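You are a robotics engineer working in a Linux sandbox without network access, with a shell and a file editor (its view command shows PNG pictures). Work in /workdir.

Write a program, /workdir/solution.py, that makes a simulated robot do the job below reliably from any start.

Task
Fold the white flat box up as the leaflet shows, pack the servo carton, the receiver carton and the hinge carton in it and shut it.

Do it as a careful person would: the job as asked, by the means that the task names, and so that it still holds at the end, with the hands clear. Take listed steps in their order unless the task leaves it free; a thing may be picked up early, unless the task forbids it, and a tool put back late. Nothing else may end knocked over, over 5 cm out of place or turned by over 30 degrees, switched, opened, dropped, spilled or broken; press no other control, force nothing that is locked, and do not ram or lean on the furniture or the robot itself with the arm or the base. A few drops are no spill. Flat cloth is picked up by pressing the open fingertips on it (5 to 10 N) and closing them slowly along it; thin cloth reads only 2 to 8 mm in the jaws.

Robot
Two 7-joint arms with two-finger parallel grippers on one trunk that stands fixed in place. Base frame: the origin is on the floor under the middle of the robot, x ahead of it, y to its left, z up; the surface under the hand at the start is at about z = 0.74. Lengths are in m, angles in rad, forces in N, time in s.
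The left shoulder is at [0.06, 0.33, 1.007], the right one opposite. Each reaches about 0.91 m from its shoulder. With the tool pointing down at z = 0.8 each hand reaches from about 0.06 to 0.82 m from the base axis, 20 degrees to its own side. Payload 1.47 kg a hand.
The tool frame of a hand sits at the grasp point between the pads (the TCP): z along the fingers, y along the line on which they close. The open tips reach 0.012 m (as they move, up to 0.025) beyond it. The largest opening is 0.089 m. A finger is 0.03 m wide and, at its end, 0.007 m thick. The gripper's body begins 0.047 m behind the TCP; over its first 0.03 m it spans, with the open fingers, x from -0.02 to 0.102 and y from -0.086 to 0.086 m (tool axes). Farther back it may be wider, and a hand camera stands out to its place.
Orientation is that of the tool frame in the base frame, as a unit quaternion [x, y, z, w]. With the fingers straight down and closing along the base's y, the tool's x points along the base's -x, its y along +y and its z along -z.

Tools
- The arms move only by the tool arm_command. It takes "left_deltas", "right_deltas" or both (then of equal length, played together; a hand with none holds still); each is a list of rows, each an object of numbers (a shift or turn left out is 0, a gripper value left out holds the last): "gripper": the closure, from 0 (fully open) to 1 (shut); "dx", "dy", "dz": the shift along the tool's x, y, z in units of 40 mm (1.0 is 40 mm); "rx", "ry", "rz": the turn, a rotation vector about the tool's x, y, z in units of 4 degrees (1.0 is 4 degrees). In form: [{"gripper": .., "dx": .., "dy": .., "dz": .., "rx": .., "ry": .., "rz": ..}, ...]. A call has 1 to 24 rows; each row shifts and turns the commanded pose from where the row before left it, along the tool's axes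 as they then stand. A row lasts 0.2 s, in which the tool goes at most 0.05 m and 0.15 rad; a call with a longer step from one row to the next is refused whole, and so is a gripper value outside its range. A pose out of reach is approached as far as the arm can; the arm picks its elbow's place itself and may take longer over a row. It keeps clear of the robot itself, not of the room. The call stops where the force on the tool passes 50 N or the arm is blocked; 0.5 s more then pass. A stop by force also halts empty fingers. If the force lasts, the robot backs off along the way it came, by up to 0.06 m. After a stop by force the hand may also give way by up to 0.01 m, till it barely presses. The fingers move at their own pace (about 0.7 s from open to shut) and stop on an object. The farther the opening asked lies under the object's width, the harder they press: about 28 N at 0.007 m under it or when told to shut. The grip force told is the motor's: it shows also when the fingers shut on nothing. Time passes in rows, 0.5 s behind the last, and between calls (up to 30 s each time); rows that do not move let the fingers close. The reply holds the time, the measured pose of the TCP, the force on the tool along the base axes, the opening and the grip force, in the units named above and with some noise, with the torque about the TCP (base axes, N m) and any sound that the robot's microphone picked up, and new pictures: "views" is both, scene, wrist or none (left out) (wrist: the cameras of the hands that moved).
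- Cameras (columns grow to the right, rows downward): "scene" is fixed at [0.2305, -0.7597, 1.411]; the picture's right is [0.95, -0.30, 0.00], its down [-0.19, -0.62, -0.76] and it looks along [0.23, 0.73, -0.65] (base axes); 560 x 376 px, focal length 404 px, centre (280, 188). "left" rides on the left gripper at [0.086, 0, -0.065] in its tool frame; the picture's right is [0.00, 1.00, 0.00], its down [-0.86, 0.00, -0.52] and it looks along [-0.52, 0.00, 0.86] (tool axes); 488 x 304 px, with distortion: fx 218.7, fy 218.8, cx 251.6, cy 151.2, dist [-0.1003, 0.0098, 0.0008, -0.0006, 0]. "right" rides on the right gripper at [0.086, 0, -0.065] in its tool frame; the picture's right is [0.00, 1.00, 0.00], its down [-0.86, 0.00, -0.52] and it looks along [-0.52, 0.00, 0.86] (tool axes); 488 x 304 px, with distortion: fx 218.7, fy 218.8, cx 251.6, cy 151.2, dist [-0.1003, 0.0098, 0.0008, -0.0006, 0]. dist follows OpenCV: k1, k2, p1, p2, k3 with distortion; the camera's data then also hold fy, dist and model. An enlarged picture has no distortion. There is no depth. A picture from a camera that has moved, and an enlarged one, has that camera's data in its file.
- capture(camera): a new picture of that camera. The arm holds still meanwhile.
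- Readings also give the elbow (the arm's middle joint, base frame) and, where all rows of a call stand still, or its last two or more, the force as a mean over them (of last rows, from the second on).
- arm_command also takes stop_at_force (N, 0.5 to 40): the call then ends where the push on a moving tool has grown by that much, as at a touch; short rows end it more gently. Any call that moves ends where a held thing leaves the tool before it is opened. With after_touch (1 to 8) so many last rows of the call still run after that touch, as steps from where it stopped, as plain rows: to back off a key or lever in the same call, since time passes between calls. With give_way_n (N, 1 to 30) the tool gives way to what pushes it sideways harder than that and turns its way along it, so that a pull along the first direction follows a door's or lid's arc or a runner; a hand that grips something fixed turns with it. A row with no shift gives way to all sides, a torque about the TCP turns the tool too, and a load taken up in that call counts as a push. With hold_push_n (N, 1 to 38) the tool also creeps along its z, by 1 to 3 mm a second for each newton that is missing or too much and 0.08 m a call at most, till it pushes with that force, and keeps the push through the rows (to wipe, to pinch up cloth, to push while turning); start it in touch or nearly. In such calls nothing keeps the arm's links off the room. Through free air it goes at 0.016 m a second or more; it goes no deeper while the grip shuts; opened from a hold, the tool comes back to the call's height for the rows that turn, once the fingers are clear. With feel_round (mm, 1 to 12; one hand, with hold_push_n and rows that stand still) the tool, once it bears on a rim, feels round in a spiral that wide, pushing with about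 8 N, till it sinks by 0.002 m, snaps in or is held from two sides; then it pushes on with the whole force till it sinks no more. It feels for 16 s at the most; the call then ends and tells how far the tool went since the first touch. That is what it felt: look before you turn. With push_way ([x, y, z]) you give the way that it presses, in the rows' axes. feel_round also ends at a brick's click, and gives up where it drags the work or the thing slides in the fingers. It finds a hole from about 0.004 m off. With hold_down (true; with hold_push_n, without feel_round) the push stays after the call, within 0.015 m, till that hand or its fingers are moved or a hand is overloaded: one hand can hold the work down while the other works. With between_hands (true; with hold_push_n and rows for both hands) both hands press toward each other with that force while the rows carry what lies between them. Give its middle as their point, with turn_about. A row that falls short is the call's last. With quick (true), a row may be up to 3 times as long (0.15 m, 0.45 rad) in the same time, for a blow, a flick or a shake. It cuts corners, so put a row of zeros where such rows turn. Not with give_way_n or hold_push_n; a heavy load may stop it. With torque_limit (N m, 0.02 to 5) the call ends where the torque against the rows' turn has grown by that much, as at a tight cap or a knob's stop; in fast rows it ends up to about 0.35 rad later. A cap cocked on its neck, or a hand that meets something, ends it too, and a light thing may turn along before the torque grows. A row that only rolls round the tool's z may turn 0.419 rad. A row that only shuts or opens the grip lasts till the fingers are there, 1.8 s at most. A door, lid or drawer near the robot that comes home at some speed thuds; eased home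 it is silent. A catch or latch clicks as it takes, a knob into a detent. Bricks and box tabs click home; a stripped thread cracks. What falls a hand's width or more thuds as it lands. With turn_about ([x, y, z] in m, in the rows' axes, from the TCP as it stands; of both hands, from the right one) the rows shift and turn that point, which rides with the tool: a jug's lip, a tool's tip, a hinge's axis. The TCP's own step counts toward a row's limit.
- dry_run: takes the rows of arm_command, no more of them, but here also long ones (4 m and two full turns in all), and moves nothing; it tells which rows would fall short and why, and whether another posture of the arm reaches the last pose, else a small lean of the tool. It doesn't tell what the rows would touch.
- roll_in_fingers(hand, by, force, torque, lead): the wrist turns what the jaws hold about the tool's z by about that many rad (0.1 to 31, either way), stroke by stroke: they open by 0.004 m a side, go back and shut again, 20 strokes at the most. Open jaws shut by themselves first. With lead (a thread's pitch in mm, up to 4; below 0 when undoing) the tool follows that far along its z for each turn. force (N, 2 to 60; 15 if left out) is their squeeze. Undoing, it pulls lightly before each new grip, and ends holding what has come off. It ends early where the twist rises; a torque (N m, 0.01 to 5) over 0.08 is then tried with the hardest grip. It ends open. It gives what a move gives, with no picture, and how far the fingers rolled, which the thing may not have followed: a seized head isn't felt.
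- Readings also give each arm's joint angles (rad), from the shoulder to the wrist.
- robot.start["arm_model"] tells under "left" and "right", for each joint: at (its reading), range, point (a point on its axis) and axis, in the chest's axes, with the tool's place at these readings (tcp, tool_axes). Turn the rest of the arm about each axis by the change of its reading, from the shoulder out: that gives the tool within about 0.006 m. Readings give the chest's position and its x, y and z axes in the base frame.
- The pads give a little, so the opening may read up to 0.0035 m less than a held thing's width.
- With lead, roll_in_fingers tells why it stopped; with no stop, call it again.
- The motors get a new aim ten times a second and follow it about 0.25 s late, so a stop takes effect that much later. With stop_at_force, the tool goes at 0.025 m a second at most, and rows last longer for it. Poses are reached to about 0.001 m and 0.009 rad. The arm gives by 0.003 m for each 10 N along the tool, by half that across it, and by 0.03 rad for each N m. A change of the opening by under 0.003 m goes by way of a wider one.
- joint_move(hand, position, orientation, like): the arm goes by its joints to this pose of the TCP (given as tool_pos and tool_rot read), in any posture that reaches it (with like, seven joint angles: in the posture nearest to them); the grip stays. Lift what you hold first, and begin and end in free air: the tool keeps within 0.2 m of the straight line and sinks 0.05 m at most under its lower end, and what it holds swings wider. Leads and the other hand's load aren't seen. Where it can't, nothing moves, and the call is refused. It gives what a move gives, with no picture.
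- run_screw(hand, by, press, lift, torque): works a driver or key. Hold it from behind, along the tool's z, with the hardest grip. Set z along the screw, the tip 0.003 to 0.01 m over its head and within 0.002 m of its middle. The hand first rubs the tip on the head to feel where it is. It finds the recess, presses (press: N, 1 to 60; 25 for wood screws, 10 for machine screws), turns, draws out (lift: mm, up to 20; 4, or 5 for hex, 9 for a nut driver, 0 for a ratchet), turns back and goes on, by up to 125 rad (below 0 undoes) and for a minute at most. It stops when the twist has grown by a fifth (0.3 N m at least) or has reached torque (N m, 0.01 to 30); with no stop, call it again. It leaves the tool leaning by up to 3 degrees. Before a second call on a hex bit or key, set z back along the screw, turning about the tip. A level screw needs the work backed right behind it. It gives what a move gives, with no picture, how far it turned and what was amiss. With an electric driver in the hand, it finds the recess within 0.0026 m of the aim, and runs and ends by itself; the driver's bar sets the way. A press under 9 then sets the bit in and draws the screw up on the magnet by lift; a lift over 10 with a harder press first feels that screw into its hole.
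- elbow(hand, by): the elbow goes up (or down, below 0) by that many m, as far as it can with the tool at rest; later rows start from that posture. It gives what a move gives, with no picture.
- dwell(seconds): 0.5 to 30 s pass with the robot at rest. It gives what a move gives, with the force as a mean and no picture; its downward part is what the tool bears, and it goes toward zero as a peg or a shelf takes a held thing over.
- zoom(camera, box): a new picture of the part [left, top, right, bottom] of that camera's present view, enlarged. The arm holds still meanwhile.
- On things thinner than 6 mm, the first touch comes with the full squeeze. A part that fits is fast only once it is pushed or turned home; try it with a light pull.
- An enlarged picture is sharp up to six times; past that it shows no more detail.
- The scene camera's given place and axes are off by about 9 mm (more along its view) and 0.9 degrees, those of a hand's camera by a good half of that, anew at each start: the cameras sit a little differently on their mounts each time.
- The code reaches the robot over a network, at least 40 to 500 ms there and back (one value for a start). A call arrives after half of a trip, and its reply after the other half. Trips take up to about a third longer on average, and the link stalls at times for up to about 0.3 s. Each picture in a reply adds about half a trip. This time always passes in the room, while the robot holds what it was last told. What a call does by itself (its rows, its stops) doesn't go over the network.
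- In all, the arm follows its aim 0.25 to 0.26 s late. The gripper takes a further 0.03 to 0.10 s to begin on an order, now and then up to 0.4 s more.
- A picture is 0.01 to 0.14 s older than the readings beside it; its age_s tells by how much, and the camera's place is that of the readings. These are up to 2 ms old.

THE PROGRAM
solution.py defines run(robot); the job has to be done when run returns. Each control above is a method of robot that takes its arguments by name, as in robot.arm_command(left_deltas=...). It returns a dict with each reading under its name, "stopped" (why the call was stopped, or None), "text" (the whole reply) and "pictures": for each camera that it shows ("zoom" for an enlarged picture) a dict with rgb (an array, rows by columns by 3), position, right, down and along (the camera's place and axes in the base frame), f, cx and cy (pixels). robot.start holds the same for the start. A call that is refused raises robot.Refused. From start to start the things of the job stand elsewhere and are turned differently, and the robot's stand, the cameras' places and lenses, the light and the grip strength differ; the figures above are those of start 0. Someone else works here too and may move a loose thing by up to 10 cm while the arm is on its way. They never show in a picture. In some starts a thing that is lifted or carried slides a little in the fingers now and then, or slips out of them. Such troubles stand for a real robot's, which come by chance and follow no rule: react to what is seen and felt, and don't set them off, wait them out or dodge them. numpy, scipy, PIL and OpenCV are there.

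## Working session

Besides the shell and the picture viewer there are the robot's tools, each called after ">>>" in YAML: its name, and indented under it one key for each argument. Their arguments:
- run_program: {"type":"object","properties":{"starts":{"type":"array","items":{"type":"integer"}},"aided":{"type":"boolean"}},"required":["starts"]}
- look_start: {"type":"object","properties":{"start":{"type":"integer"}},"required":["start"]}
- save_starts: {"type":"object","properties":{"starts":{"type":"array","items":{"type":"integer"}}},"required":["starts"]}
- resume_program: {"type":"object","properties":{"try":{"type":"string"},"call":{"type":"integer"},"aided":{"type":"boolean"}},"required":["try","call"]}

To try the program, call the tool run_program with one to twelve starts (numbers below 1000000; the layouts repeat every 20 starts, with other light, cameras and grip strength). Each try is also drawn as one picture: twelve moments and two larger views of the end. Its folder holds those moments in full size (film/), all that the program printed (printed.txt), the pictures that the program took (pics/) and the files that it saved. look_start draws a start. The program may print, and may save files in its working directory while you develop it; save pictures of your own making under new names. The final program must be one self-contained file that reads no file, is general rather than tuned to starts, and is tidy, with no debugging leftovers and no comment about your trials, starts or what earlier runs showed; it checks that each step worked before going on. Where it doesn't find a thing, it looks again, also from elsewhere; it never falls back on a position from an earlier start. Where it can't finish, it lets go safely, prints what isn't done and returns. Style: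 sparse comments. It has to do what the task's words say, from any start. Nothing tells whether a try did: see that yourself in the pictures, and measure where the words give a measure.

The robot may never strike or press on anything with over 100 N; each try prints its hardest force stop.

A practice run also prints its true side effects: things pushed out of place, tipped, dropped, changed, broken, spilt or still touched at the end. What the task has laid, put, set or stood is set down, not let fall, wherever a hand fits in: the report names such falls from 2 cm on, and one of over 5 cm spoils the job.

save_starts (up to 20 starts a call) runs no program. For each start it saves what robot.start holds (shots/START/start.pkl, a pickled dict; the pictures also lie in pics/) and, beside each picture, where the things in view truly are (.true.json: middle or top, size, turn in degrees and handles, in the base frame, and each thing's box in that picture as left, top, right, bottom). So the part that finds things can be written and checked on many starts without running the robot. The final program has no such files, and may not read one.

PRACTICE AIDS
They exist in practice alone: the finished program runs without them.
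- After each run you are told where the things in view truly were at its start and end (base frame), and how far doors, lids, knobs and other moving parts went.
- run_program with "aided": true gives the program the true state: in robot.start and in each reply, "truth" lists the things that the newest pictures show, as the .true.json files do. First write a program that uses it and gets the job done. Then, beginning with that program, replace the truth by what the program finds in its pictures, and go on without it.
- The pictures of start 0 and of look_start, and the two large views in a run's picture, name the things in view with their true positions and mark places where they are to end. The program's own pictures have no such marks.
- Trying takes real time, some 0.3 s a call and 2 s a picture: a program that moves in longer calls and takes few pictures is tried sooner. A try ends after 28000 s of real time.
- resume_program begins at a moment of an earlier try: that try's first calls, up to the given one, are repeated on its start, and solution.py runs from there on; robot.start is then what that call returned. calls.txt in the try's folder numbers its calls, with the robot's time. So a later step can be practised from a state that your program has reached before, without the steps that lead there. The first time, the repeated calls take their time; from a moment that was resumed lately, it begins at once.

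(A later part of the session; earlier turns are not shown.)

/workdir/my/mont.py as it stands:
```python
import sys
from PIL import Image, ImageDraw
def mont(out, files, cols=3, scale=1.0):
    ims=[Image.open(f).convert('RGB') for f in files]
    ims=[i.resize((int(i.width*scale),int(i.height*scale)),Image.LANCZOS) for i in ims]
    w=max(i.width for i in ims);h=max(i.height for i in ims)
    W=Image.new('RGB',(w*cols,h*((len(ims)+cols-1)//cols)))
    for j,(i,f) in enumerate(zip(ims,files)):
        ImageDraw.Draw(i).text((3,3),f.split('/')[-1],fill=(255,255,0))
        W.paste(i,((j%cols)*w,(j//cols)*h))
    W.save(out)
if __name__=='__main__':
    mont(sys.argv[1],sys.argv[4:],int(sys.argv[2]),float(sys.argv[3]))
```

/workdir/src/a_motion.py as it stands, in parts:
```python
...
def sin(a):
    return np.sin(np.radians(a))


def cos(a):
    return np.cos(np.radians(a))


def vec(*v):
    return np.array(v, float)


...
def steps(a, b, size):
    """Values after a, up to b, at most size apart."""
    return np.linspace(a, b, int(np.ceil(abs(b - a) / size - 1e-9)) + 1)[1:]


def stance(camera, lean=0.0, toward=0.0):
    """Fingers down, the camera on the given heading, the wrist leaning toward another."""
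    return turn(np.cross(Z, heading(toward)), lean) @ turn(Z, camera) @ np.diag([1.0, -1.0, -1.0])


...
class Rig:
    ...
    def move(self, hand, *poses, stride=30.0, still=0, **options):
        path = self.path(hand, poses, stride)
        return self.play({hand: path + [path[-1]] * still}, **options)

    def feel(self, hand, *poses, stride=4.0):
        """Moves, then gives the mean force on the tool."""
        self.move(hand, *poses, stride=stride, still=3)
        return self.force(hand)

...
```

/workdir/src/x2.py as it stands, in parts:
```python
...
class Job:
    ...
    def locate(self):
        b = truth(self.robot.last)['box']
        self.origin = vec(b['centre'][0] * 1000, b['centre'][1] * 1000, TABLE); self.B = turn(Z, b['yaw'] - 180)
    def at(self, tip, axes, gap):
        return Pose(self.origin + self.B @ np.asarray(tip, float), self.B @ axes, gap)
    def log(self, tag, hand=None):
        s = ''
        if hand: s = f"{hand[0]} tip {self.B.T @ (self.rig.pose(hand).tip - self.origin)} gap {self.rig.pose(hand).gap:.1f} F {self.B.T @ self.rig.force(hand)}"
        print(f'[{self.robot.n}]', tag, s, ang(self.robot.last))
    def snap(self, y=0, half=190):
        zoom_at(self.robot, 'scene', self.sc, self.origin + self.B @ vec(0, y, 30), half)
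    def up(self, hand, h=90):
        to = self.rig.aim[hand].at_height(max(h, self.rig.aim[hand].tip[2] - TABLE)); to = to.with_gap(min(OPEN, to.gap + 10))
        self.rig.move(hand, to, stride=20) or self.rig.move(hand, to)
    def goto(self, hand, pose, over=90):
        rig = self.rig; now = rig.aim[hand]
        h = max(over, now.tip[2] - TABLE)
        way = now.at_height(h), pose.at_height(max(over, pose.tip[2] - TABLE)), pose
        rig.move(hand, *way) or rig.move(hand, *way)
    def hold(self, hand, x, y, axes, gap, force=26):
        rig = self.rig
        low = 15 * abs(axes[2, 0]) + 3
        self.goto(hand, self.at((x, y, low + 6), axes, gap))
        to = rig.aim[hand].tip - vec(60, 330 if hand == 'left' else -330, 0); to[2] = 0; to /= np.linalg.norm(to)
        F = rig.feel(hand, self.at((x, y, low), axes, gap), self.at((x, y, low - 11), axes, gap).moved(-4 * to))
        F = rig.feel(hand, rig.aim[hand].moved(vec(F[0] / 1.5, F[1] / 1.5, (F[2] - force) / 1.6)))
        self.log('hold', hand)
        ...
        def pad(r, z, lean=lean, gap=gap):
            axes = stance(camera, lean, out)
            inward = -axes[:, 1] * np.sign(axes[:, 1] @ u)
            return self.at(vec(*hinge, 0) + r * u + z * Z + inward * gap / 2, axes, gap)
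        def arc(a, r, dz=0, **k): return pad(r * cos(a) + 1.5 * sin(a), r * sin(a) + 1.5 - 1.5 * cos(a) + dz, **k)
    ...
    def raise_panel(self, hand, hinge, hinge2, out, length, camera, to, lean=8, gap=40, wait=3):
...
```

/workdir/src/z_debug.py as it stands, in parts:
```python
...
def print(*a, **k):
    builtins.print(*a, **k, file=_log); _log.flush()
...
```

```bash
cd /workdir; cat src/z_debug.py; cat src/x2.py; for f in r2 r3 r5 r6 r7; do echo "#### $f"; cat src/$f.py; done; cat last.sh
```

```text
# ---------------- debugging only
import builtins, time, pickle
np.set_printoptions(suppress=True, precision=1, linewidth=200)
_log = open('log.txt', 'w')
def print(*a, **k):
    builtins.print(*a, **k, file=_log); _log.flush()
def truth(rep):
    return {t['name'].replace('white flat box ', '').replace('white flat ', ''): t for t in rep.get('truth', [])}
def ang(rep):
    T = truth(rep)
    return ' '.join(f"{''.join(w[0] for w in n.split())}={t['now']:.0f}" for n, t in sorted(T.items()) if 'now' in t and abs(t['now']) > 0.6) + (f" box {T['box']['centre']} {(T['box']['yaw'])%360-180} tilt {T['box']['tilt']}" if 'box' in T else '')
STRICT = True
class Spy:
    def __init__(s, robot):
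        s.r = robot; s.start = robot.start; s.Refused = robot.Refused; s.n = 0; s.last = robot.start
    def __getattr__(s, name):
        f = getattr(s.r, name)
        def call(**k):
            try: rep = f(**k)
            except s.Refused as e:
                print('   REFUSED', name, str(e)[:200]); raise
            s.n += 1; s.last = rep
            ex = [l[:190] for l in rep['text'].split('\n') if 'click' in l or 'sound' in l or not l.startswith(('left_', 'right_', 'chest', 'time_s', 'left joints', 'right joints', 'stops so far')) and 'as much as was asked' not in l]
            if ex and name in ('arm_command', 'joint_move', 'dwell'): 
                print('   NOTE', s.n, ex)
                if STRICT and any('limit' in l or 'out of reach' in l for l in ex): raise Failed(ex[0][:80])
            return rep
        return call
def zoom_at(robot, cam, pic, P, half):
    d = np.array(P) / 1000 - pic['position']; z = d @ pic['along']
    u = pic['cx'] + pic['f'] * (d @ pic['right']) / z; v = pic['cy'] + pic['f'] * (d @ pic['down']) / z
    w = pic['f'] * half / 1000 / z; H, W = (376, 560) if cam == 'scene' else (304, 488); h = w * H / W
    return robot.zoom(camera=cam, box=[int(max(0, u - w)), int(max(0, v - h)), int(min(W, u + w)), int(min(H, v + h))])
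_data = []
_feel = Rig.feel
def _feel2(self, hand, *a, **k):
    F = _feel(self, hand, *a, **k)
    p = self.pose(hand); q = self.aim[hand]
    _data.append(dict(hand=hand, tcp=p.tcp, axes=p.axes, atcp=q.tcp, aaxes=q.axes, F=F, M=self.reply[hand + '_moment'], q=self.reply[hand + '_joint angles'], gap=p.gap))
    pickle.dump(_data, open('stiff.pkl', 'wb'))
    return F
Rig.feel = _feel2

def natural(hand, pose):
    side = 1 if hand == "left" else -1
    to = pose.tip - vec(60, 330 * side, 0)
    j1 = -side * np.arctan2(to[1], to[0])
    camera = np.arctan2(pose.axes[1, 0], pose.axes[0, 0])
    return [j1, 0.2, 0, 2.1, 0, 0.9, (j1 + side * camera + np.pi) % (2 * np.pi) - np.pi]

PEG = np.array([(15, 6), (8, 12.5)])

class Job:
    def __init__(self, robot):
        self.robot = robot = robot if isinstance(robot, Spy) else Spy(robot); robot.start = robot.last
        self.rig = Rig(robot)
        self.sc = robot.capture(camera='scene')['pictures']['scene']
        self.locate()
    def locate(self):
        b = truth(self.robot.last)['box']
        self.origin = vec(b['centre'][0] * 1000, b['centre'][1] * 1000, TABLE); self.B = turn(Z, b['yaw'] - 180)
    def at(self, tip, axes, gap):
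        return Pose(self.origin + self.B @ np.asarray(tip, float), self.B @ axes, gap)
    def log(self, tag, hand=None):
        s = ''
        if hand: s = f"{hand[0]} tip {self.B.T @ (self.rig.pose(hand).tip - self.origin)} gap {self.rig.pose(hand).gap:.1f} F {self.B.T @ self.rig.force(hand)}"
        print(f'[{self.robot.n}]', tag, s, ang(self.robot.last))
    def snap(self, y=0, half=190):
        zoom_at(self.robot, 'scene', self.sc, self.origin + self.B @ vec(0, y, 30), half)
    def up(self, hand, h=90):
        to = self.rig.aim[hand].at_height(max(h, self.rig.aim[hand].tip[2] - TABLE)); to = to.with_gap(min(OPEN, to.gap + 10))
        self.rig.move(hand, to, stride=20) or self.rig.move(hand, to)
    def goto(self, hand, pose, over=90):
        rig = self.rig; now = rig.aim[hand]
        h = max(over, now.tip[2] - TABLE)
        way = now.at_height(h), pose.at_height(max(over, pose.tip[2] - TABLE)), pose
        rig.move(hand, *way) or rig.move(hand, *way)
    def hold(self, hand, x, y, axes, gap, force=26):
        rig = self.rig
        low = 15 * abs(axes[2, 0]) + 3
        self.goto(hand, self.at((x, y, low + 6), axes, gap))
        to = rig.aim[hand].tip - vec(60, 330 if hand == 'left' else -330, 0); to[2] = 0; to /= np.linalg.norm(to)
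        F = rig.feel(hand, self.at((x, y, low), axes, gap), self.at((x, y, low - 11), axes, gap).moved(-4 * to))
        F = rig.feel(hand, rig.aim[hand].moved(vec(F[0] / 1.5, F[1] / 1.5, (F[2] - force) / 1.6)))
        self.log('hold', hand)
    def padder(self, hinge, out, camera, lean, gap):
        u = heading(out)
        def pad(r, z, lean=lean, gap=gap):
            axes = stance(camera, lean, out)
            inward = -axes[:, 1] * np.sign(axes[:, 1] @ u)
            return self.at(vec(*hinge, 0) + r * u + z * Z + inward * gap / 2, axes, gap)
        def arc(a, r, dz=0, **k): return pad(r * cos(a) + 1.5 * sin(a), r * sin(a) + 1.5 - 1.5 * cos(a) + dz, **k)
        return pad, arc
    def raise_panel(self, hand, hinge, hinge2, out, length, camera, to, lean=8, gap=40, wait=3):
        rig = self.rig
        u = heading(out)
        pad, arc = self.padder(hinge, out, camera, lean, gap)
        pad2, arc2 = self.padder(hinge2, out, camera, lean, gap)
        self.goto(hand, pad2(length + 12, 20))
        rig.move(hand, pad(length + 7, 8))
        F = rig.feel(hand, pad(length + 7, -1.5)); self.log('down', hand)
        r = length - 12; dz = -2 * (u @ (vec(.85, .3, 0) if hand == 'right' else vec(.85, -.3, 0)))
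        F = rig.feel(hand, pad(length, -1.5), pad(r, dz - 1.5), stride=3); self.log('pushed', hand)
        r -= 2
        F = rig.feel(hand, *[arc(a, r, dz) for a in steps(0, 60, 5)]); self.log('lifted', hand)
        rig.move(hand, arc(35, length + 4), pad(length + 6, 8), stride=8); self.log('released', hand)
        self.locate()
        rig.feel(hand, pad(length + 2, 3), *[arc(a, r) for a in steps(0, 75, 8)], stride=6); self.log('75', hand)
        if hinge != hinge2:
            rig.move(hand, arc(40, r), pad(length, 15), pad2(length, 15), stride=15)
        r = length - 11
        rig.feel(hand, *[arc2(a, r) for a in steps(30 if hinge != hinge2 else 75, to, 8)], stride=8); self.log('over', hand)
        if wait: self.robot.dwell(seconds=wait)
        rig.move(hand, *[arc2(a, r) for a in steps(to, 60, 12)], stride=12); self.log('back', hand)
    def fold_ear(self, hand, sx, sy, camera, to=148):
        rig = self.rig
        def peg(a, r=42, z=10):
            axes = stance(camera, 12 * np.clip(1 - a / 90, 0, 1), 90 - 90 * sx)
            e = vec(-sx * sin(a), sy * cos(a), 0); n = vec(sx * cos(a), sy * sin(a), 0)
            m = np.abs([n @ axes[:, 0], n @ axes[:, 1]])
            return self.at(vec(sx * 97, sy * 78.3, z) + r * e + n * (1.5 + (PEG @ m).max()), axes, 0)
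        self.goto(hand, self.at((sx * 150, sy * 108, 10), stance(camera, 12, 90 - 90 * sx), 0))
        rig.feel(hand, *[peg(a) for a in steps(-30, 40, 10)], stride=10); self.log('ear 40', hand)
        rig.feel(hand, *[peg(a) for a in steps(40, to, 10)], stride=10); self.log('ear over', hand)
        rig.move(hand, *[peg(a) for a in steps(to, 50, 15)], stride=15); self.log('ear back', hand)

#### r2
def run(robot):
    j = Job(robot); rig = j.rig
    for hand, p in (('left', j.at((0, 200, 200), stance(90), OPEN)), ('right', j.at((-50, -200, 200), stance(-90), OPEN))):
        rig.jump(hand, p, natural(hand, p))
    j.snap(-30, 230)
    j.hold('left', 0, 45, stance(90, 22, 90), 50)
    j.locate(); j.raise_panel('right', (-96.5, 30), (-96.5, -35), 180, 53.5, -90, 160)
    j.locate(); j.raise_panel('right', (96.5, 30), (96.5, -35), 0, 53.5, -90, 160)
    j.locate(); j.snap()
    j.fold_ear('right', 1, -1, -90); j.fold_ear('right', -1, -1, -90)
    j.up('left'); j.goto('left', j.at((0, 160, 100), stance(90), 0)); j.locate()
    j.hold('right', 0, -31, stance(-90, 28, -90), 70)
    j.locate()
    j.fold_ear('left', 1, 1, 90); j.fold_ear('left', -1, 1, 90)
    j.goto('left', j.at((0, 220, 100), stance(0), 36))
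    j.snap(60, 150); j.locate()
    j.raise_panel('left', (0, 138), (0, 138), 90, 53, 0, 125)
    j.snap(60, 150)
    j.up('left'); j.up('right'); j.log('end')
    print(rig.reply['left_joint angles'], rig.reply['right_joint angles'])
#### r3
def run(robot):
    j = Job(robot); rig = j.rig; H = 'left'
    j.snap(60, 150)
    j.hold('right', 0, -31, stance(-90, 28, -90), 70); j.locate()
    def grip(a, lean, s, gap):
        axes = stance(0, lean, 90)
        return j.at(vec(0, 81.7 + 59.7 * cos(a), 1.5 + 59.7 * sin(a)) - s * axes[:, 2], axes, gap)
    j.goto(H, grip(0, 15, 70, 40))
    rig.move(H, grip(0, 15, 25, 40)); rig.feel(H, grip(0, 15, 25, 0)); j.log('grip', H)
    rig.feel(H, *[grip(a, 15 - a * 25 / 60, 25, 0) for a in steps(0, 60, 6)], stride=8); j.log('carried', H)
    rig.feel(H, *[grip(a, -5, 25, 0) for a in steps(60, 30, 10)], stride=10); j.log('eased', H)
    rig.feel(H, grip(30, -5, 25, OPEN)); j.log('open', H)
    pad, arc = j.padder((0, 81.7), 90, 0, 35, OPEN)
    rig.feel(H, pad(75, 14), stride=12); j.log('behind', H)
    rig.feel(H, *[arc(a, 49, lean=35 + (a - 15) * 15 / 72) for a in steps(12, 60, 8)], stride=10); j.log('60', H)
    rig.feel(H, *[arc(a, 49, lean=35 + (a - 15) * 15 / 72) for a in steps(60, 87, 8)], stride=10); j.log('87', H); j.snap(60, 150)
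    rig.feel(H, arc(87, 49, lean=50, gap=44).moved(j.B @ vec(0, 0, 0))); j.log('closed in', H)
    rig.feel(H, arc(87, 49, lean=20, gap=44)); j.log('lean 20', H)
    rig.feel(H, arc(87, 49, lean=0, gap=44)); j.log('lean 0', H)
    for a in (30, 45, 60):
        rig.feel(H, pad(3.5, 61 - 42 * sin(a), lean=0, gap=5.5 + 42 * cos(a))); j.log(f'roll {a}', H)
    j.snap(60, 150)
    rig.feel(H, pad(2.5, 18, lean=0, gap=22)); j.log('22', H)
    rig.feel(H, pad(2, 18, lean=0, gap=14)); j.log('14', H)
    rig.feel(H, j.at((0, 78.6, 18), stance(0), 0)); j.log('squeeze', H)
    rig.feel(H, j.at((0, 78.6, 18), stance(0), 20)); j.log('20', H)
    j.snap(60, 150)
    robot.capture(camera='right')
#### r5
def run(robot):
    j = Job(robot); rig = j.rig; H = 'left'
    j.snap(60, 150); j.locate()
    A = stance(0, 45, 180)
    rig.feel(H, j.at((20, 78.6, 30), stance(0), 16), j.at((40, 78.6, 32), A, 16), stride=8); j.log('lean', H)
    rig.feel(H, j.at((40, 78.6, 28), A, 8.5)); j.log('close', H)
    for z in (24, 20, 16, 12, 8, 4, 0):
        F = rig.feel(H, j.at((40, 78.6, z), A, 8.5)); j.log(f'z {z}', H)
        if F[2] > 33: break
    j.snap(70, 120)
    rig.feel(H, j.at((40, 78.6, 30), A, 20)); j.log('20', H)
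    rig.feel(H, j.at((40, 78.6, 30), A, 50)); j.log('50', H)
    j.up(H); j.up('right'); j.log('end')
#### r6
def run(robot):
    j = Job(robot); rig = j.rig; H = 'left'
    j.snap(60, 150); j.locate()
    j.goto('right', j.at((-50, -200, 200), stance(-90), OPEN))
    A = stance(90)
    j.goto(H, j.at((0, 78.5, 62), A, 0))
    for z in (46, 39, 35, 32, 29, 27):
        F = rig.feel(H, j.at((-(56 - z) * .3, 78.5 + (56 - z) * .1, z), A, 0)); j.log(f'z {z}', H)
        if F[2] > 41: break
    print(rig.reply['text'])
    j.up(H); j.log('end')
    for t in rig.reply['truth']:
        if 'wall' in t['name'] or t['name'].endswith(('box', 'inside')): print(t)
#### r7
def run(robot):
    j = Job(robot); rig = j.rig; H = 'right'
    j.snap(-200, 150); j.locate()
    j.goto('right', j.at((-120, -300, 120), stance(-90), 40))
    j.hold('left', 0, -186, stance(90, 28, 90), 50)
    j.snap(-230, 120)
    j.locate(); j.raise_panel(H, (-92.6, -205), (-92.6, -250), 180, 45, -90, 156)
    j.locate(); j.raise_panel(H, (92.6, -205), (92.6, -250), 0, 45, -90, 156)
    j.goto(H, j.at((0, -340, 90), stance(0), 40))
    j.locate(); j.raise_panel(H, (0, -287.4), (0, -287.4), -90, 44, 0, 108, wait=0)
    j.up('left'); j.up(H); j.locate()
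    j.hold('left', 0, 10, stance(90, 22, 90), 70); j.locate()
    def grip(a, gap, s=22):
        axes = stance(0, 28 - a * 0.62, -90)
        return j.at(vec(0, -81.7 - 205.7 * cos(a), 1.5 + 205.7 * sin(a)) - s * axes[:, 2], axes, gap)
    j.goto(H, grip(0, 40, 70))
    rig.move(H, grip(0, 40)); rig.feel(H, grip(0, 0)); j.log('grip', H)
    for a0, a1 in ((0, 20), (20, 50), (50, 70)):
        rig.feel(H, *[grip(a, 0) for a in steps(a0, a1, 4)], stride=15); j.log('carried', H)
    rig.feel(H, *[grip(a, 0) for a in steps(70, 35, 6)], stride=25); j.log('eased', H)
    rig.feel(H, grip(35, 50)); rig.move(H, grip(35, 50, 80)); j.log('open', H)
    j.up('left'); j.snap(-150, 200); j.log('end')
    print(rig.reply['left_joint angles'], rig.reply['right_joint angles'])
#!/bin/bash
date; d=$(ls -d runs/* | tail -1); echo $d; cat $d/log.txt; tail -5 $d/printed.txt
n=${1:-6}; python3 my/mont.py my/m.png 3 1 $(ls $d/pics/*zoom.png | tail -$n)
```

View /workdir/start0/pics/000_scene.png

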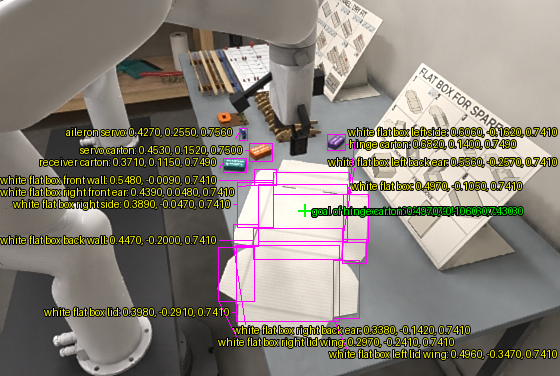

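```bash
cd /workdir; cat runs/027_start3/log.txt; ls runs/027_start3 runs/027_start3/film runs/027_start3/pics; cat runs/027_start3/calls.txt | tail -20; ls my
```

```text
[6] hold l tip [   1.4 -186.2    9.5] gap 52.3 F [-4.7  4.9 23.4] fw=90 iw=91 lbe=77 ls=89 rbe=79 rs=89 wt=88 box [0.513, -0.042, 0.742] -7.0 tilt 0
[10] down r tip [-125.6 -203.3    3.3] gap 39.6 F [-0.3 -2.   4.1] fw=90 iw=91 lbe=77 ls=89 rbe=79 rs=89 wt=88 box [0.513, -0.042, 0.742] -7.0 tilt 0
[11] pushed r tip [-111.3 -202.9    3. ] gap 42.1 F [-12.   -1.9  12. ] fw=90 iw=91 lbe=77 ls=89 rbe=79 rs=89 wt=88 box [0.516, -0.043, 0.741] -7.0 tilt 0
[12] lifted r tip [ -90.8 -204.2   32. ] gap 39.4 F [0.1 0.2 0.1] fw=90 iw=91 lbe=77 ls=89 rbe=79 rs=89 wt=88 box [0.517, -0.043, 0.742] -6.0 tilt 0
[13] released r tip [-124.8 -204.4   11.1] gap 39.4 F [-0.5  0.3  0.6] fw=90 iw=91 lbe=77 ls=89 rbe=79 rs=89 wt=88 box [0.517, -0.043, 0.742] -6.0 tilt 0
[14] 75 r tip [ -83.1 -204.    33.8] gap 39.4 F [-0.1  0.2 -0.3] fw=90 iw=91 lbe=77 ls=89 rbe=79 rs=89 wt=88 box [0.517, -0.043, 0.742] -6.0 tilt 0
[16] over r tip [ -43.7 -249.2   19.2] gap 39.4 F [0. 0. 0.] fw=90 iw=91 lbe=77 ls=89 rbe=79 rs=89 wt=88 box [0.517, -0.043, 0.742] -6.0 tilt 0
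[18] back r tip [ -91.8 -248.9   33. ] gap 39.4 F [-0.4  0.7 -0.5] fw=90 iw=91 lbe=77 ls=89 rbe=79 rs=89 wt=88 box [0.517, -0.043, 0.742] -6.0 tilt 0
[21] down r tip [ 125.5 -204.5    2.9] gap 40.0 F [ 0.1 -0.   4. ] fw=90 iw=91 lbe=77 ls=89 rbe=79 rs=89 wt=88 box [0.517, -0.043, 0.741] -6.0 tilt 0
[22] pushed r tip [ 112.8 -205.1    3.5] gap 41.7 F [11.   0.3  2.4] fw=90 iw=91 lbe=77 ls=89 rbe=79 rs=89 wt=88 box [0.517, -0.044, 0.742] -7.0 tilt 0
[23] lifted r tip [  97.5 -206.    33.8] gap 42.0 F [11.  -1.2  4.6] fw=90 iw=91 lbe=77 llw=43 ls=89 rbe=79 rs=89 wt=88 box [0.515, -0.044, 0.742] -7.0 tilt 0
[24] released r tip [ 122.7 -205.4    9.5] gap 39.3 F [ 0.2 -0.1 -0.4] fw=90 iw=91 lbe=77 llw=18 ls=89 rbe=79 rs=89 wt=88 box [0.515, -0.044, 0.742] -7.0 tilt 0
[25] 75 r tip [  84.3 -205.4   34.5] gap 41.0 F [ 3.8 -0.9  0.9] fw=90 iw=91 lbe=76 llw=73 ls=89 rbe=79 rs=89 wt=88 box [0.515, -0.044, 0.742] -7.0 tilt 0
[27] over r tip [  42.5 -250.1   20.8] gap 40.2 F [ 2.2 -1.5  2.9] fw=90 iw=91 lbe=76 llw=152 ls=89 rbe=79 rs=89 wt=88 box [0.515, -0.044, 0.742] -7.0 tilt 0
[29] back r tip [  90.2 -250.    31.7] gap 39.4 F [ 0.5  0.1 -0.9] fw=90 iw=91 lbe=76 llw=88 ls=89 rbe=79 rs=89 wt=88 box [0.515, -0.044, 0.742] -7.0 tilt 0
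[33] down r tip [  -1.2 -318.5    3.1] gap 39.8 F [-1.9 -0.9  5.4] fw=90 iw=91 lbe=76 llw=88 ls=89 rbe=79 rs=89 wt=88 box [0.515, -0.044, 0.742] -7.0 tilt 0
[34] pushed r tip [   0.4 -308.1    3.3] gap 42.2 F [  0.1 -14.3   4.5] fw=90 iw=91 lbe=76 llw=88 ls=89 rbe=79 rs=89 wt=88 box [0.516, -0.042, 0.742] -7.0 tilt 0
[35] lifted r tip [   0.4 -293.2   34.1] gap 43.3 F [ -2.1 -16.3  10.6] fw=90 iw=91 lbe=76 llw=88 ls=89 lf=44 rbe=79 rs=89 wt=88 box [0.518, -0.04, 0.742] -7.0 tilt 0
[36] released r tip [  -2.2 -316.1   10.9] gap 40.2 F [-0.5  0.6 -0.3] fw=90 iw=91 lbe=76 llw=88 ls=89 lf=19 rbe=79 rs=89 wt=88 box [0.518, -0.04, 0.742] -7.0 tilt 0
[37] 75 r tip [  -1.  -278.    33.5] gap 40.6 F [ 0.7 -3.  -0.2] fw=90 iw=91 lbe=76 llw=88 ls=89 lf=75 rbe=79 rs=89 wt=88 box [0.518, -0.04, 0.742] -7.0 tilt 0
[38] over r tip [  -1.5 -259.8   36. ] gap 40.6 F [-0.4 -3.4  0.6] fw=90 iw=91 lbe=76 llw=88 ls=89 lf=104 rbe=79 rs=89 wt=88 box [0.518, -0.04, 0.742] -7.0 tilt 0
[39] back r tip [  -1.2 -285.1   31.7] gap 39.9 F [ 0.2 -0.7  0.1] fw=90 iw=91 lbe=76 llw=88 ls=89 lf=66 rbe=79 rs=89 wt=88 box [0.518, -0.04, 0.742] -7.0 tilt 0
[44] hold l tip [1.5 9.2 7.8] gap 74.0 F [-3.5  1.7 24.7] fw=90 iw=91 lbe=76 lfe=90 ls=89 lf=54 rbe=79 rfe=90 rs=89 wt=88 box [0.518, -0.034, 0.741] -7.0 tilt 0
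   NOTE 47 ['stopped in row 1 (left hand): the force on the tool passed its limit at 50 N (the readings are from after the stop); the commanded pose is now the measured one']
runs/027_start3:
calls.txt
film
film.png
log.txt
pics
printed.txt
solution.py
stiff.pkl

runs/027_start3/film:
00_263s.png
01_277s.png
02_286s.png
03_286s.png
04_303s.png
05_319s.png
06_337s.png
07_358s.png
08_381s.png
09_381s.png
10_402s.png
11_407s.png

runs/027_start3/pics:
158_scene.json
158_scene.png
159_zoom.json
159_zoom.png
164_zoom.json
164_zoom.png
147 362.3 s dwell
148 364.7 s arm_command
149 368.8 s arm_command
150 370.8 s arm_command
151 371.9 s arm_command
152 373.9 s arm_command
153 377.0 s arm_command
154 381.0 s arm_command
155 383.0 s arm_command
156 387.3 s arm_command
157 389.7 s arm_command
158 391.4 s arm_command
159 393.3 s arm_command
160 394.7 s arm_command
161 397.8 s arm_command
162 400.2 s arm_command
163 402.1 s arm_command
164 404.1 s arm_command
165 405.3 s arm_command
166 406.7 s arm_command
e1.py
e2.py
e3.py
e4.py
e5.py
e6.py
lib0.py
m.png
mont.py
outline.py
scenes0.png
scenes1.png
```

View /workdir/runs/027_start3/film.png

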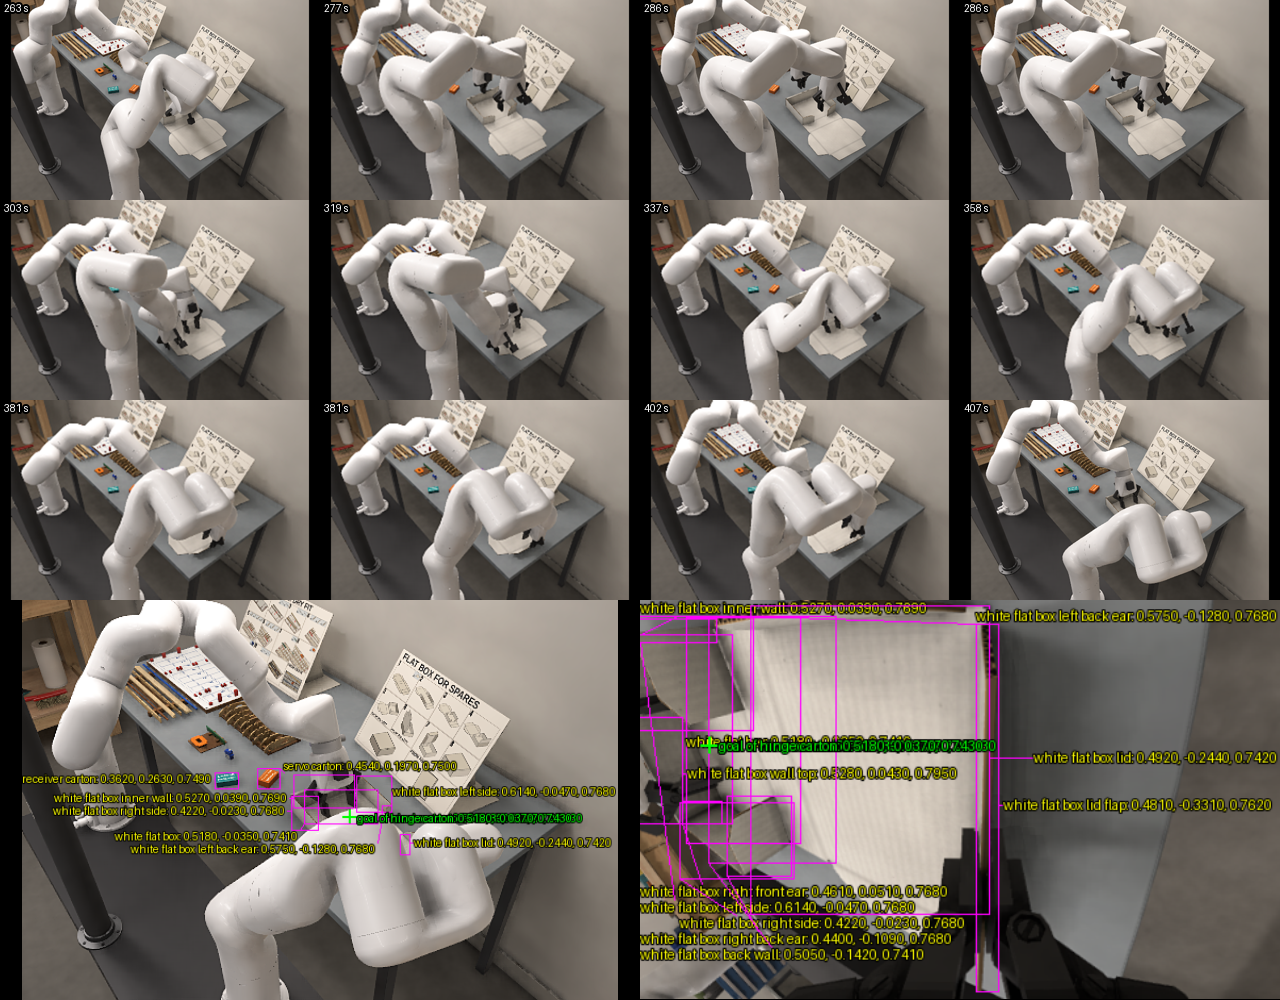

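```bash
cd /workdir; python3 - <<'E'
s=open('src/x2.py').read()
old=s[s.index("        r = length - 12; dz"):s.index("        rig.move(hand, arc(35, length + 4)")]
new='''        r = length - 12; dz = -2 * (u @ (vec(.85, .3, 0) if hand == 'right' else vec(.85, -.3, 0)))
        F = rig.feel(hand, pad(length, -1.5), pad(r, dz - 1.5), stride=3); self.log('pushed', hand)
        for _ in range(3):
            out_, up_ = F @ self.B @ u, F[2]
            if out_ - 0.5 * up_ > 9 and up_ < 6: break
            dz += np.clip((up_ - 3) / 3, -1, 3); r -= np.clip((12 - out_) / 1.0, 0, 4)
            F = rig.feel(hand, pad(r, dz - 1.5), stride=3); self.log(f'servo {length - r:.1f} {dz:.1f}', hand)
        r -= 2
        F = rig.feel(hand, *[arc(a, r + (length - 14 - r) * a / 60, dz) for a in steps(0, 60, 5)]); self.log('lifted', hand)
        r = length - 14
'''
s=s.replace(old,new)
open('src/x2.py','w').write(s)
E
cat > src/r8.py <<'E'
def lid_finger(j, beta, e, d, lean, gap, off=0):
    """front fingertip on the lid's outer face"""
    H1 = vec(0, -81.7 - 52.8 * cos(beta), 1.5 + 52.8 * sin(beta))
    u, n = vec(0, cos(e), sin(e)), vec(0, -sin(e), cos(e))
    c = H1 + d * u + n * (off + 1.5 + 2.5 * abs(sin(e - lean)))
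    return j.at(c - (gap / 2 + 2.5) * vec(0, cos(lean), sin(lean)), stance(0, lean, -90), gap)
def run(robot):
    j = Job(robot); rig = j.rig; H = 'right'
    j.snap(-200, 150); j.locate()
    j.goto('right', j.at((-120, -300, 120), stance(-90), 40))
    j.hold('left', 0, -186, stance(90, 28, 90), 50)
    j.snap(-230, 120)
    j.locate(); j.raise_panel(H, (-92.6, -205), (-92.6, -250), 180, 45, -90, 148)
    j.locate(); j.raise_panel(H, (92.6, -205), (92.6, -250), 0, 45, -90, 148)
    j.goto(H, j.at((0, -340, 90), stance(0), 40))
    j.locate(); j.raise_panel(H, (0, -287.4), (0, -287.4), -90, 44, 0, 108, wait=0)
    j.up('left'); j.up(H); j.locate()
    j.hold('left', 0, -10, stance(90, 15, 90), 70, 18); j.locate()
    def grip(a, gap, s=22):
        axes = stance(0, 33 - a * 0.7, -90)
        return j.at(vec(0, -81.7 - 204 * cos(a) - 1.7 * (a < 5), 1.5 + 204 * sin(a)) - s * axes[:, 2], axes, gap)
    j.goto(H, grip(0, 40, 70))
    rig.move(H, grip(0, 40)); rig.feel(H, grip(0, 10)); j.log('near', H); j.log('', 'left'); rig.feel(H, grip(0, 0)); j.log('grip', H); j.log('', 'left')
    for a0, a1 in ((0, 20), (20, 50), (50, 72)):
        rig.feel(H, *[grip(a, 0) for a in steps(a0, a1, 4)], stride=15); j.log('carried', H)
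    j.robot.dwell(seconds=2)
    rig.feel(H, *[grip(a, 0) for a in steps(72, 38, 6)], stride=25); j.log('eased', H)
    rig.feel(H, grip(38, 50)); rig.move(H, grip(38, 50, 80)); j.log('open', H)
    j.snap(-150, 200); j.log('end')
    print(rig.reply['left_joint angles'], rig.reply['right_joint angles'])
    j.locate()
    rig.move(H, j.at((0, -320, 180), stance(0, 40, -90), 0), lid_finger(j, 18, 162, 175, 75, 0), lid_finger(j, 18, 162, 130, 75, 0)); j.log('under', H)
    print(rig.reply['left_joint angles'], rig.reply['right_joint angles'])
    rig.feel(H, *[lid_finger(j, b, 180 - b, 130, 75 - (b - 18) * 25 / 72, 0) for b in steps(18, 90, 6)], stride=20); j.log('90', H)
    rig.feel(H, *[lid_finger(j, 90, e, 130, 50, 0) for e in steps(90, 70, 6)], stride=20); j.log('e70', H)
    j.robot.dwell(seconds=3)
    rig.feel(H, *[lid_finger(j, b, 180 - b, 130, 75 - (b - 18) * 25 / 72, 0) for b in steps(96, 36, 10)], stride=30); j.log('back', H)
    j.up('left'); j.snap(-100, 200); j.log('end')
E
cat src/a_motion.py src/z_debug.py src/x2.py src/r8.py > solution.py
```

```text
(no output)
```

>>> resume_program:
  try: "026_start3"
  call: 119
  aided: true

```text
start 3: the program ran to its end; ended at 454 s after 67 calls; force stops 0; side effects: none; picture: runs/028_start3/film.png
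truly, at the start (base frame, m): white flat box middle [0.496, -0.049, 0.741], turned 178.0 degrees; servo carton middle [0.454, 0.197, 0.75], turned -156.0 degrees; white flat box inside top [0.496, -0.051, 0.743], turned 178.0 degrees; receiver carton middle [0.362, 0.263, 0.749], turned -24.0 degrees; hinge carton middle [0.672, 0.241, 0.749], turned -6.0 degrees; aileron servo middle [0.427, 0.355, 0.756], turned -82.0 degrees; wing rib middle [0.583, 0.332, 0.761], turned -90.0 degrees; wing rib middle [0.587, 0.304, 0.761], turned -90.0 degrees; wing rib middle [0.591, 0.36, 0.761], turned -90.0 degrees; wing rib middle [0.585, 0.388, 0.761], turned -90.0 degrees; wing rib middle [0.59, 0.416, 0.761], turned -90.0 degrees; white flat box right side middle [0.373, -0.045, 0.741], turned to 0.0 degrees (shut 90.0, open 0.0); root brace middle [0.447, 0.465, 0.752], turned -90.0 degrees; wing rib middle [0.582, 0.444, 0.761], turned -90.0 degrees; white flat box back wall middle [0.493, -0.158, 0.741], turned to -0.0 degrees (shut 90.0, open 0.0); servo mount middle [0.391, 0.465, 0.755], turned -90.0 degrees
truly, at the end (base frame, m): white flat box middle [0.522, -0.001, 0.741], turned 173.0 degrees; servo carton middle [0.454, 0.197, 0.75], turned -156.0 degrees; white flat box inside top [0.522, -0.003, 0.743], turned 173.0 degrees; receiver carton middle [0.362, 0.263, 0.749], turned -24.0 degrees; hinge carton middle [0.672, 0.241, 0.749], turned -6.0 degrees; white flat box lid flap middle [0.49, -0.257, 0.853], turned to 65.0 degrees (shut 90.0, open 0.0); white flat box lid middle [0.498, -0.198, 0.789], turned to 29.4 degrees (shut 90.0, open 0.0); white flat box right back ear middle [0.444, -0.076, 0.769], turned to 79.3 degrees (shut 90.0, open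 0.0); white flat box left back ear middle [0.58, -0.094, 0.769], turned to 76.8 degrees (shut 90.0, open 0.0); white flat box back wall middle [0.509, -0.109, 0.744], turned to 4.6 degrees (shut 90.0, open 0.0); white flat box wall top middle [0.532, 0.076, 0.795], turned to 77.1 degrees (shut 90.0, open 0.0); white flat box right side middle [0.425, 0.011, 0.768], turned to 88.5 degrees (shut 90.0, open 0.0); white flat box left side middle [0.618, -0.013, 0.768], turned to 88.5 degrees (shut 90.0, open 0.0); white flat box inner wall middle [0.531, 0.073, 0.77], turned to 101.9 degrees (shut 90.0, open 0.0); white flat box front wall middle [0.532, 0.08, 0.768], turned to 89.6 degrees (shut 90.0, open 0.0); white flat box left lid wing middle [0.593, -0.201, 0.807], turned to 82.3 degrees (shut 90.0, open 0.0)
truly, parts that move: white flat box right side turns from 90 (shut) to 0 (open) degrees: 0 at the start, 0 to 89.2 on the way, 88.5 at the end; white flat box back wall turns from 90 (shut) to 0 (open) degrees: -0 at the start, -0.2 to 56.4 on the way, 4.6 at the end; white flat box wall top turns from 90 (shut) to 0 (open) degrees: 88.1 at the start, 77.1 to 88.1 on the way, 77.1 at the end; white flat box inner wall turns from 90 (shut) to 0 (open) degrees: 91.1 at the start, 91.1 to 101.9 on the way, 101.9 at the end; white flat box front wall turns from 90 (shut) to 0 (open) degrees: 89.5 at the start, 89.5 to 89.6 on the way, 89.6 at the end; white flat box right front ear turns from 90 (shut) to 0 (open) degrees: 89.6 at the start, 89.6 to 90 on the way, 89.9 at the end; white flat box left side turns from 90 (shut) to 0 (open) degrees: 89.2 at the start, 88.1 to 89.2 on the way, 88.5 at the end; white flat box right back ear turns from 90 (shut) to 0 (open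) degrees: 79.2 at the start, 79.1 to 86.6 on the way, 79.3 at the end
```

```bash
cd /workdir; ./last.sh 3 | sed -e 's/fw=90 iw=91//' -e 's/tilt 0//'
```

```text
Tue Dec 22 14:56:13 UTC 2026
runs/028_start3
[6] hold l tip [   1.  -186.     9.6] gap 52.5 F [-3.6  3.2 22.6] iw=91 lbe=77 ls=89 rbe=79 rs=89 wt=88 box [0.513, -0.042, 0.742] -7.0 
[10] down r tip [-125.9 -203.1    3.4] gap 39.6 F [-0.2 -0.3  2.2] iw=91 lbe=77 ls=89 rbe=79 rs=89 wt=88 box [0.513, -0.042, 0.742] -7.0 
[11] pushed r tip [-113.1 -203.2    2.9] gap 43.2 F [-16.3  -2.   18.1] iw=91 lbe=77 ls=89 rbe=79 rs=89 wt=88 box [0.514, -0.042, 0.742] -7.0 
[12] servo 12.0 4.7 r tip [-111.  -204.     4.9] gap 41.5 F [-5.6  1.9 -0.5] iw=91 lbe=77 ls=89 rbe=79 rlw=2 rs=89 wt=88 box [0.516, -0.043, 0.742] -6.0 
[13] servo 16.0 3.7 r tip [-109.3 -204.2    3.6] gap 42.2 F [-9.2 -0.9  0.8] iw=91 lbe=77 ls=89 rbe=79 rs=89 wt=88 box [0.517, -0.043, 0.741] -6.0 
[14] servo 18.8 3.0 r tip [-108.2 -204.1    2.9] gap 44.0 F [-16.5  -1.   12.9] iw=91 lbe=77 ls=89 rbe=79 rs=89 wt=88 box [0.517, -0.043, 0.741] -6.0 
[15] lifted r tip [ -90.9 -204.3   33.3] gap 40.4 F [-0.1 -0.1  0.1] iw=91 lbe=77 ls=89 rbe=79 rs=89 wt=88 box [0.52, -0.042, 0.742] -6.0 
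[16] released r tip [-124.7 -204.1   11. ] gap 40.4 F [-0.2 -0.3  0.6] iw=91 lbe=77 ls=89 rbe=79 rs=89 wt=88 box [0.52, -0.042, 0.742] -6.0 
[17] 75 r tip [ -83.7 -204.3   34. ] gap 40.4 F [-0.1 -0.1  0. ] iw=91 lbe=77 ls=89 rbe=79 rs=89 wt=88 box [0.52, -0.042, 0.742] -6.0 
[19] over r tip [ -46.1 -248.9   23.4] gap 40.4 F [ 0.3  0.  -0.1] iw=91 lbe=77 ls=89 rbe=79 rs=89 wt=88 box [0.52, -0.042, 0.742] -6.0 
[21] back r tip [ -92.7 -249.    33. ] gap 40.4 F [ 0.5 -0.3 -0.4] iw=91 lbe=77 ls=89 rbe=79 rs=89 wt=88 box [0.52, -0.042, 0.742] -6.0 
[24] down r tip [ 124.8 -204.6    3.2] gap 40.7 F [0.2 0.  4.4] iw=91 lbe=77 ls=89 rbe=79 rs=89 wt=88 box [0.52, -0.042, 0.742] -6.0 
[25] pushed r tip [ 112.5 -204.8    3.3] gap 42.7 F [10.  -0.1  3.2] iw=91 lbe=77 ls=89 rbe=79 rs=89 wt=88 box [0.518, -0.042, 0.741] -6.0 
[26] servo 14.0 -1.6 r tip [ 110.7 -205.5    3.2] gap 42.7 F [10.8  0.   2.9] iw=91 lbe=77 ls=89 rbe=79 rs=89 wt=88 box [0.517, -0.042, 0.741] -6.0 
[27] lifted r tip [  95.5 -206.4   33.2] gap 42.7 F [10.3 -1.   3.7] iw=91 lbe=76 llw=42 ls=89 rbe=79 rs=89 wt=88 box [0.515, -0.043, 0.742] -7.0 
[28] released r tip [ 122.5 -204.8   10.1] gap 40.4 F [1. 1. 0.] iw=91 lbe=76 llw=18 ls=89 rbe=79 rs=89 wt=88 box [0.515, -0.043, 0.742] -7.0 
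[29] 75 r tip [  83.4 -205.2   35.4] gap 41.2 F [ 4.1 -0.2  1.6] iw=91 lbe=76 llw=75 ls=89 rbe=79 rs=89 wt=88 box [0.515, -0.043, 0.742] -7.0 
[31] over r tip [  44.8 -249.7   24.6] gap 41.0 F [ 3.6 -0.3  2.1] iw=91 lbe=76 llw=144 ls=89 rbe=79 rs=89 wt=88 box [0.515, -0.043, 0.742] -7.0 
[33] back r tip [  88.9 -249.3   31.9] gap 40.6 F [ 0.4  0.  -1.1] iw=91 lbe=76 llw=84 ls=89 rbe=79 rs=89 wt=88 box [0.515, -0.043, 0.742] -7.0 
[37] down r tip [  -1.7 -318.5    3.2] gap 40.8 F [-1.8 -0.2  4.6] iw=91 lbe=76 llw=84 ls=89 rbe=79 rs=89 wt=88 box [0.515, -0.043, 0.742] -7.0 
[38] pushed r tip [  -0.3 -307.4    3.6] gap 43.2 F [  0.5 -13.8   1.9] iw=91 lbe=76 llw=84 ls=89 rbe=79 rs=89 wt=88 box [0.517, -0.04, 0.742] -7.0 
[39] lifted r tip [   0.  -292.6   34.3] gap 43.0 F [ -3.  -16.5  11.6] iw=91 lbe=76 llw=84 ls=89 lf=44 rbe=79 rs=89 wt=88 box [0.518, -0.039, 0.742] -7.0 
[40] released r tip [  -2.5 -316.8   10.4] gap 39.3 F [ 0.4 -0.6  0.4] iw=91 lbe=76 llw=84 ls=89 lf=19 rbe=79 rs=89 wt=88 box [0.518, -0.039, 0.742] -7.0 
[41] 75 r tip [  -1.5 -278.5   33.3] gap 40.4 F [ 0.  -3.6  1.1] iw=91 lbe=76 llw=84 ls=89 lf=74 rbe=79 rs=89 wt=88 box [0.518, -0.039, 0.742] -7.0 
[42] over r tip [  -2.5 -260.    36.2] gap 39.9 F [-1.3 -3.3  1.3] iw=91 lbe=76 llw=84 ls=89 lf=104 rbe=79 rs=89 wt=88 box [0.518, -0.039, 0.742] -7.0 
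[43] back r tip [  -1.6 -285.3   32.9] gap 39.8 F [ 0.  -0.4 -0.7] iw=91 lbe=76 llw=84 ls=89 lf=66 rbe=79 rs=89 wt=88 box [0.518, -0.039, 0.742] -7.0 
[48] hold l tip [  0.6 -10.1   6.1] gap 72.9 F [-1.5  0.9 17.7]  lbe=76 ls=89 lf=54 rbe=79 rfe=90 rs=89 wt=88 box [0.517, -0.033, 0.741] -7.0 
[51] near r tip [  -1.8 -299.1   20. ] gap 9.3 F [-0.2  0.   0. ]  lbe=76 ls=89 lf=54 rbe=79 rfe=90 rs=89 wt=88 box [0.518, -0.033, 0.741] -7.0 
[51]  l tip [  0.5 -10.1   6.1] gap 72.9 F [-1.5  1.1 17.8]  lbe=76 ls=89 lf=54 rbe=79 rfe=90 rs=89 wt=88 box [0.518, -0.033, 0.741] -7.0 
[52] grip r tip [  -1.9 -299.4   20.5] gap 3.3 F [ 0.3 -0.3 -0. ]  lbe=76 ls=89 lf=56 rbe=79 rfe=90 rs=89 wt=88 box [0.518, -0.033, 0.741] -7.0 
[52]  l tip [  0.5 -10.1   6.1] gap 72.9 F [-1.6  0.8 17.9]  lbe=76 ls=89 lf=56 rbe=79 rfe=90 rs=89 wt=88 box [0.518, -0.033, 0.741] -7.0 
[53] carried r tip [  -1.8 -281.2   91.5] gap 3.3 F [-0.3 -4.1  0.9] bw=11  lbe=76 ls=89 l=12 lf=49 rbe=79 rfe=90 rs=89 wt=88 box [0.518, -0.033, 0.741] -7.0 
[54] carried r tip [  -2.3 -209.8  177. ] gap 3.0 F [ 0.9  3.2 -7.5] bw=19 fw=90 iw=96 lbe=78 ls=88 l=38 lf=32 rbe=79 rfe=90 rs=89 wt=84 box [0.518, -0.034, 0.743] -7.0 tilt 1
[55] carried r tip [  -0.7 -136.4  217.2] gap 3.2 F [ 0.4  0.2 -9.3] bw=52 fw=90 iw=102 lbe=86 ls=88 l=27 lf=28 rbe=86 rfe=90 rs=88 wt=77 box [0.518, -0.035, 0.743] -7.0 tilt 1
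[57] eased r tip [  -0.5 -244.   151.1] gap 3.2 F [ 2.2  0.  -0.1] bw=24 fw=90 iw=102 lbe=81 ls=88 l=20 lf=39 rbe=81 rfe=90 rs=88 wt=77 box [0.519, -0.035, 0.741] -7.0 
[59] open r tip [  -2.  -250.8  206.8] gap 50.0 F [ 0.4 -0.8 -0.9] bw=22 fw=90 iw=102 lbe=80 ls=88 l=21 lf=41 rbe=80 rfe=90 rs=88 wt=77 box [0.519, -0.035, 0.741] -7.0 
[60] end  bw=22 fw=90 iw=102 lbe=80 ls=88 l=21 lf=41 rbe=80 rfe=90 rs=88 wt=77 box [0.519, -0.035, 0.741] -7.0 
[0.651, 0.604, -0.019, 1.869, 0.438, 0.571, 1.724] [-1.792, 0.449, 1.983, 2.203, -0.34, 1.114, 0.492]
[61] under r tip [  -2.2 -256.5   51.8] gap 0.1 F [-0.1 -0.3  0.2] bw=22 fw=90 iw=102 lbe=80 ls=88 l=21 lf=41 rbe=80 rfe=90 rs=88 wt=77 box [0.519, -0.035, 0.741] -7.0 
[0.653, 0.604, -0.019, 1.869, 0.438, 0.571, 1.726] [-1.691, 1.461, 1.18, 2.213, -0.182, 0.881, -0.274]
[62] 90 r tip [ -0.8 -85.  182.7] gap 0.1 F [-0.1 -0.3  1.3] bw=28 fw=90 iw=102 lbe=82 ls=88 l=76 lf=47 rbe=82 rfe=90 rs=88 wt=77 box [0.519, -0.035, 0.741] -7.0 
[63] e70 r tip [  0.7 -41.6 177.4] gap 0.1 F [ 0.3 -1.6  4.7] bw=33 fw=90 iw=102 lbe=83 ls=88 l=79 lf=74 rbe=83 rfe=90 rs=88 wt=77 box [0.519, -0.035, 0.741] -7.0 
[65] back r tip [   0.1 -234.7  105.1] gap 0.1 F [-1.2 -6.4  5.2] fw=90 iw=102 lbe=77 ls=88 l=35 lf=124 rbe=80 rfe=90 rs=88 wt=77 box [0.519, -0.035, 0.741] -7.0 
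[67] end  bw=5 fw=90 iw=102 lbe=77 llw=82 ls=88 l=29 lf=65 rbe=79 rs=88 wt=77 box [0.522, -0.001, 0.741] -7.0 
```

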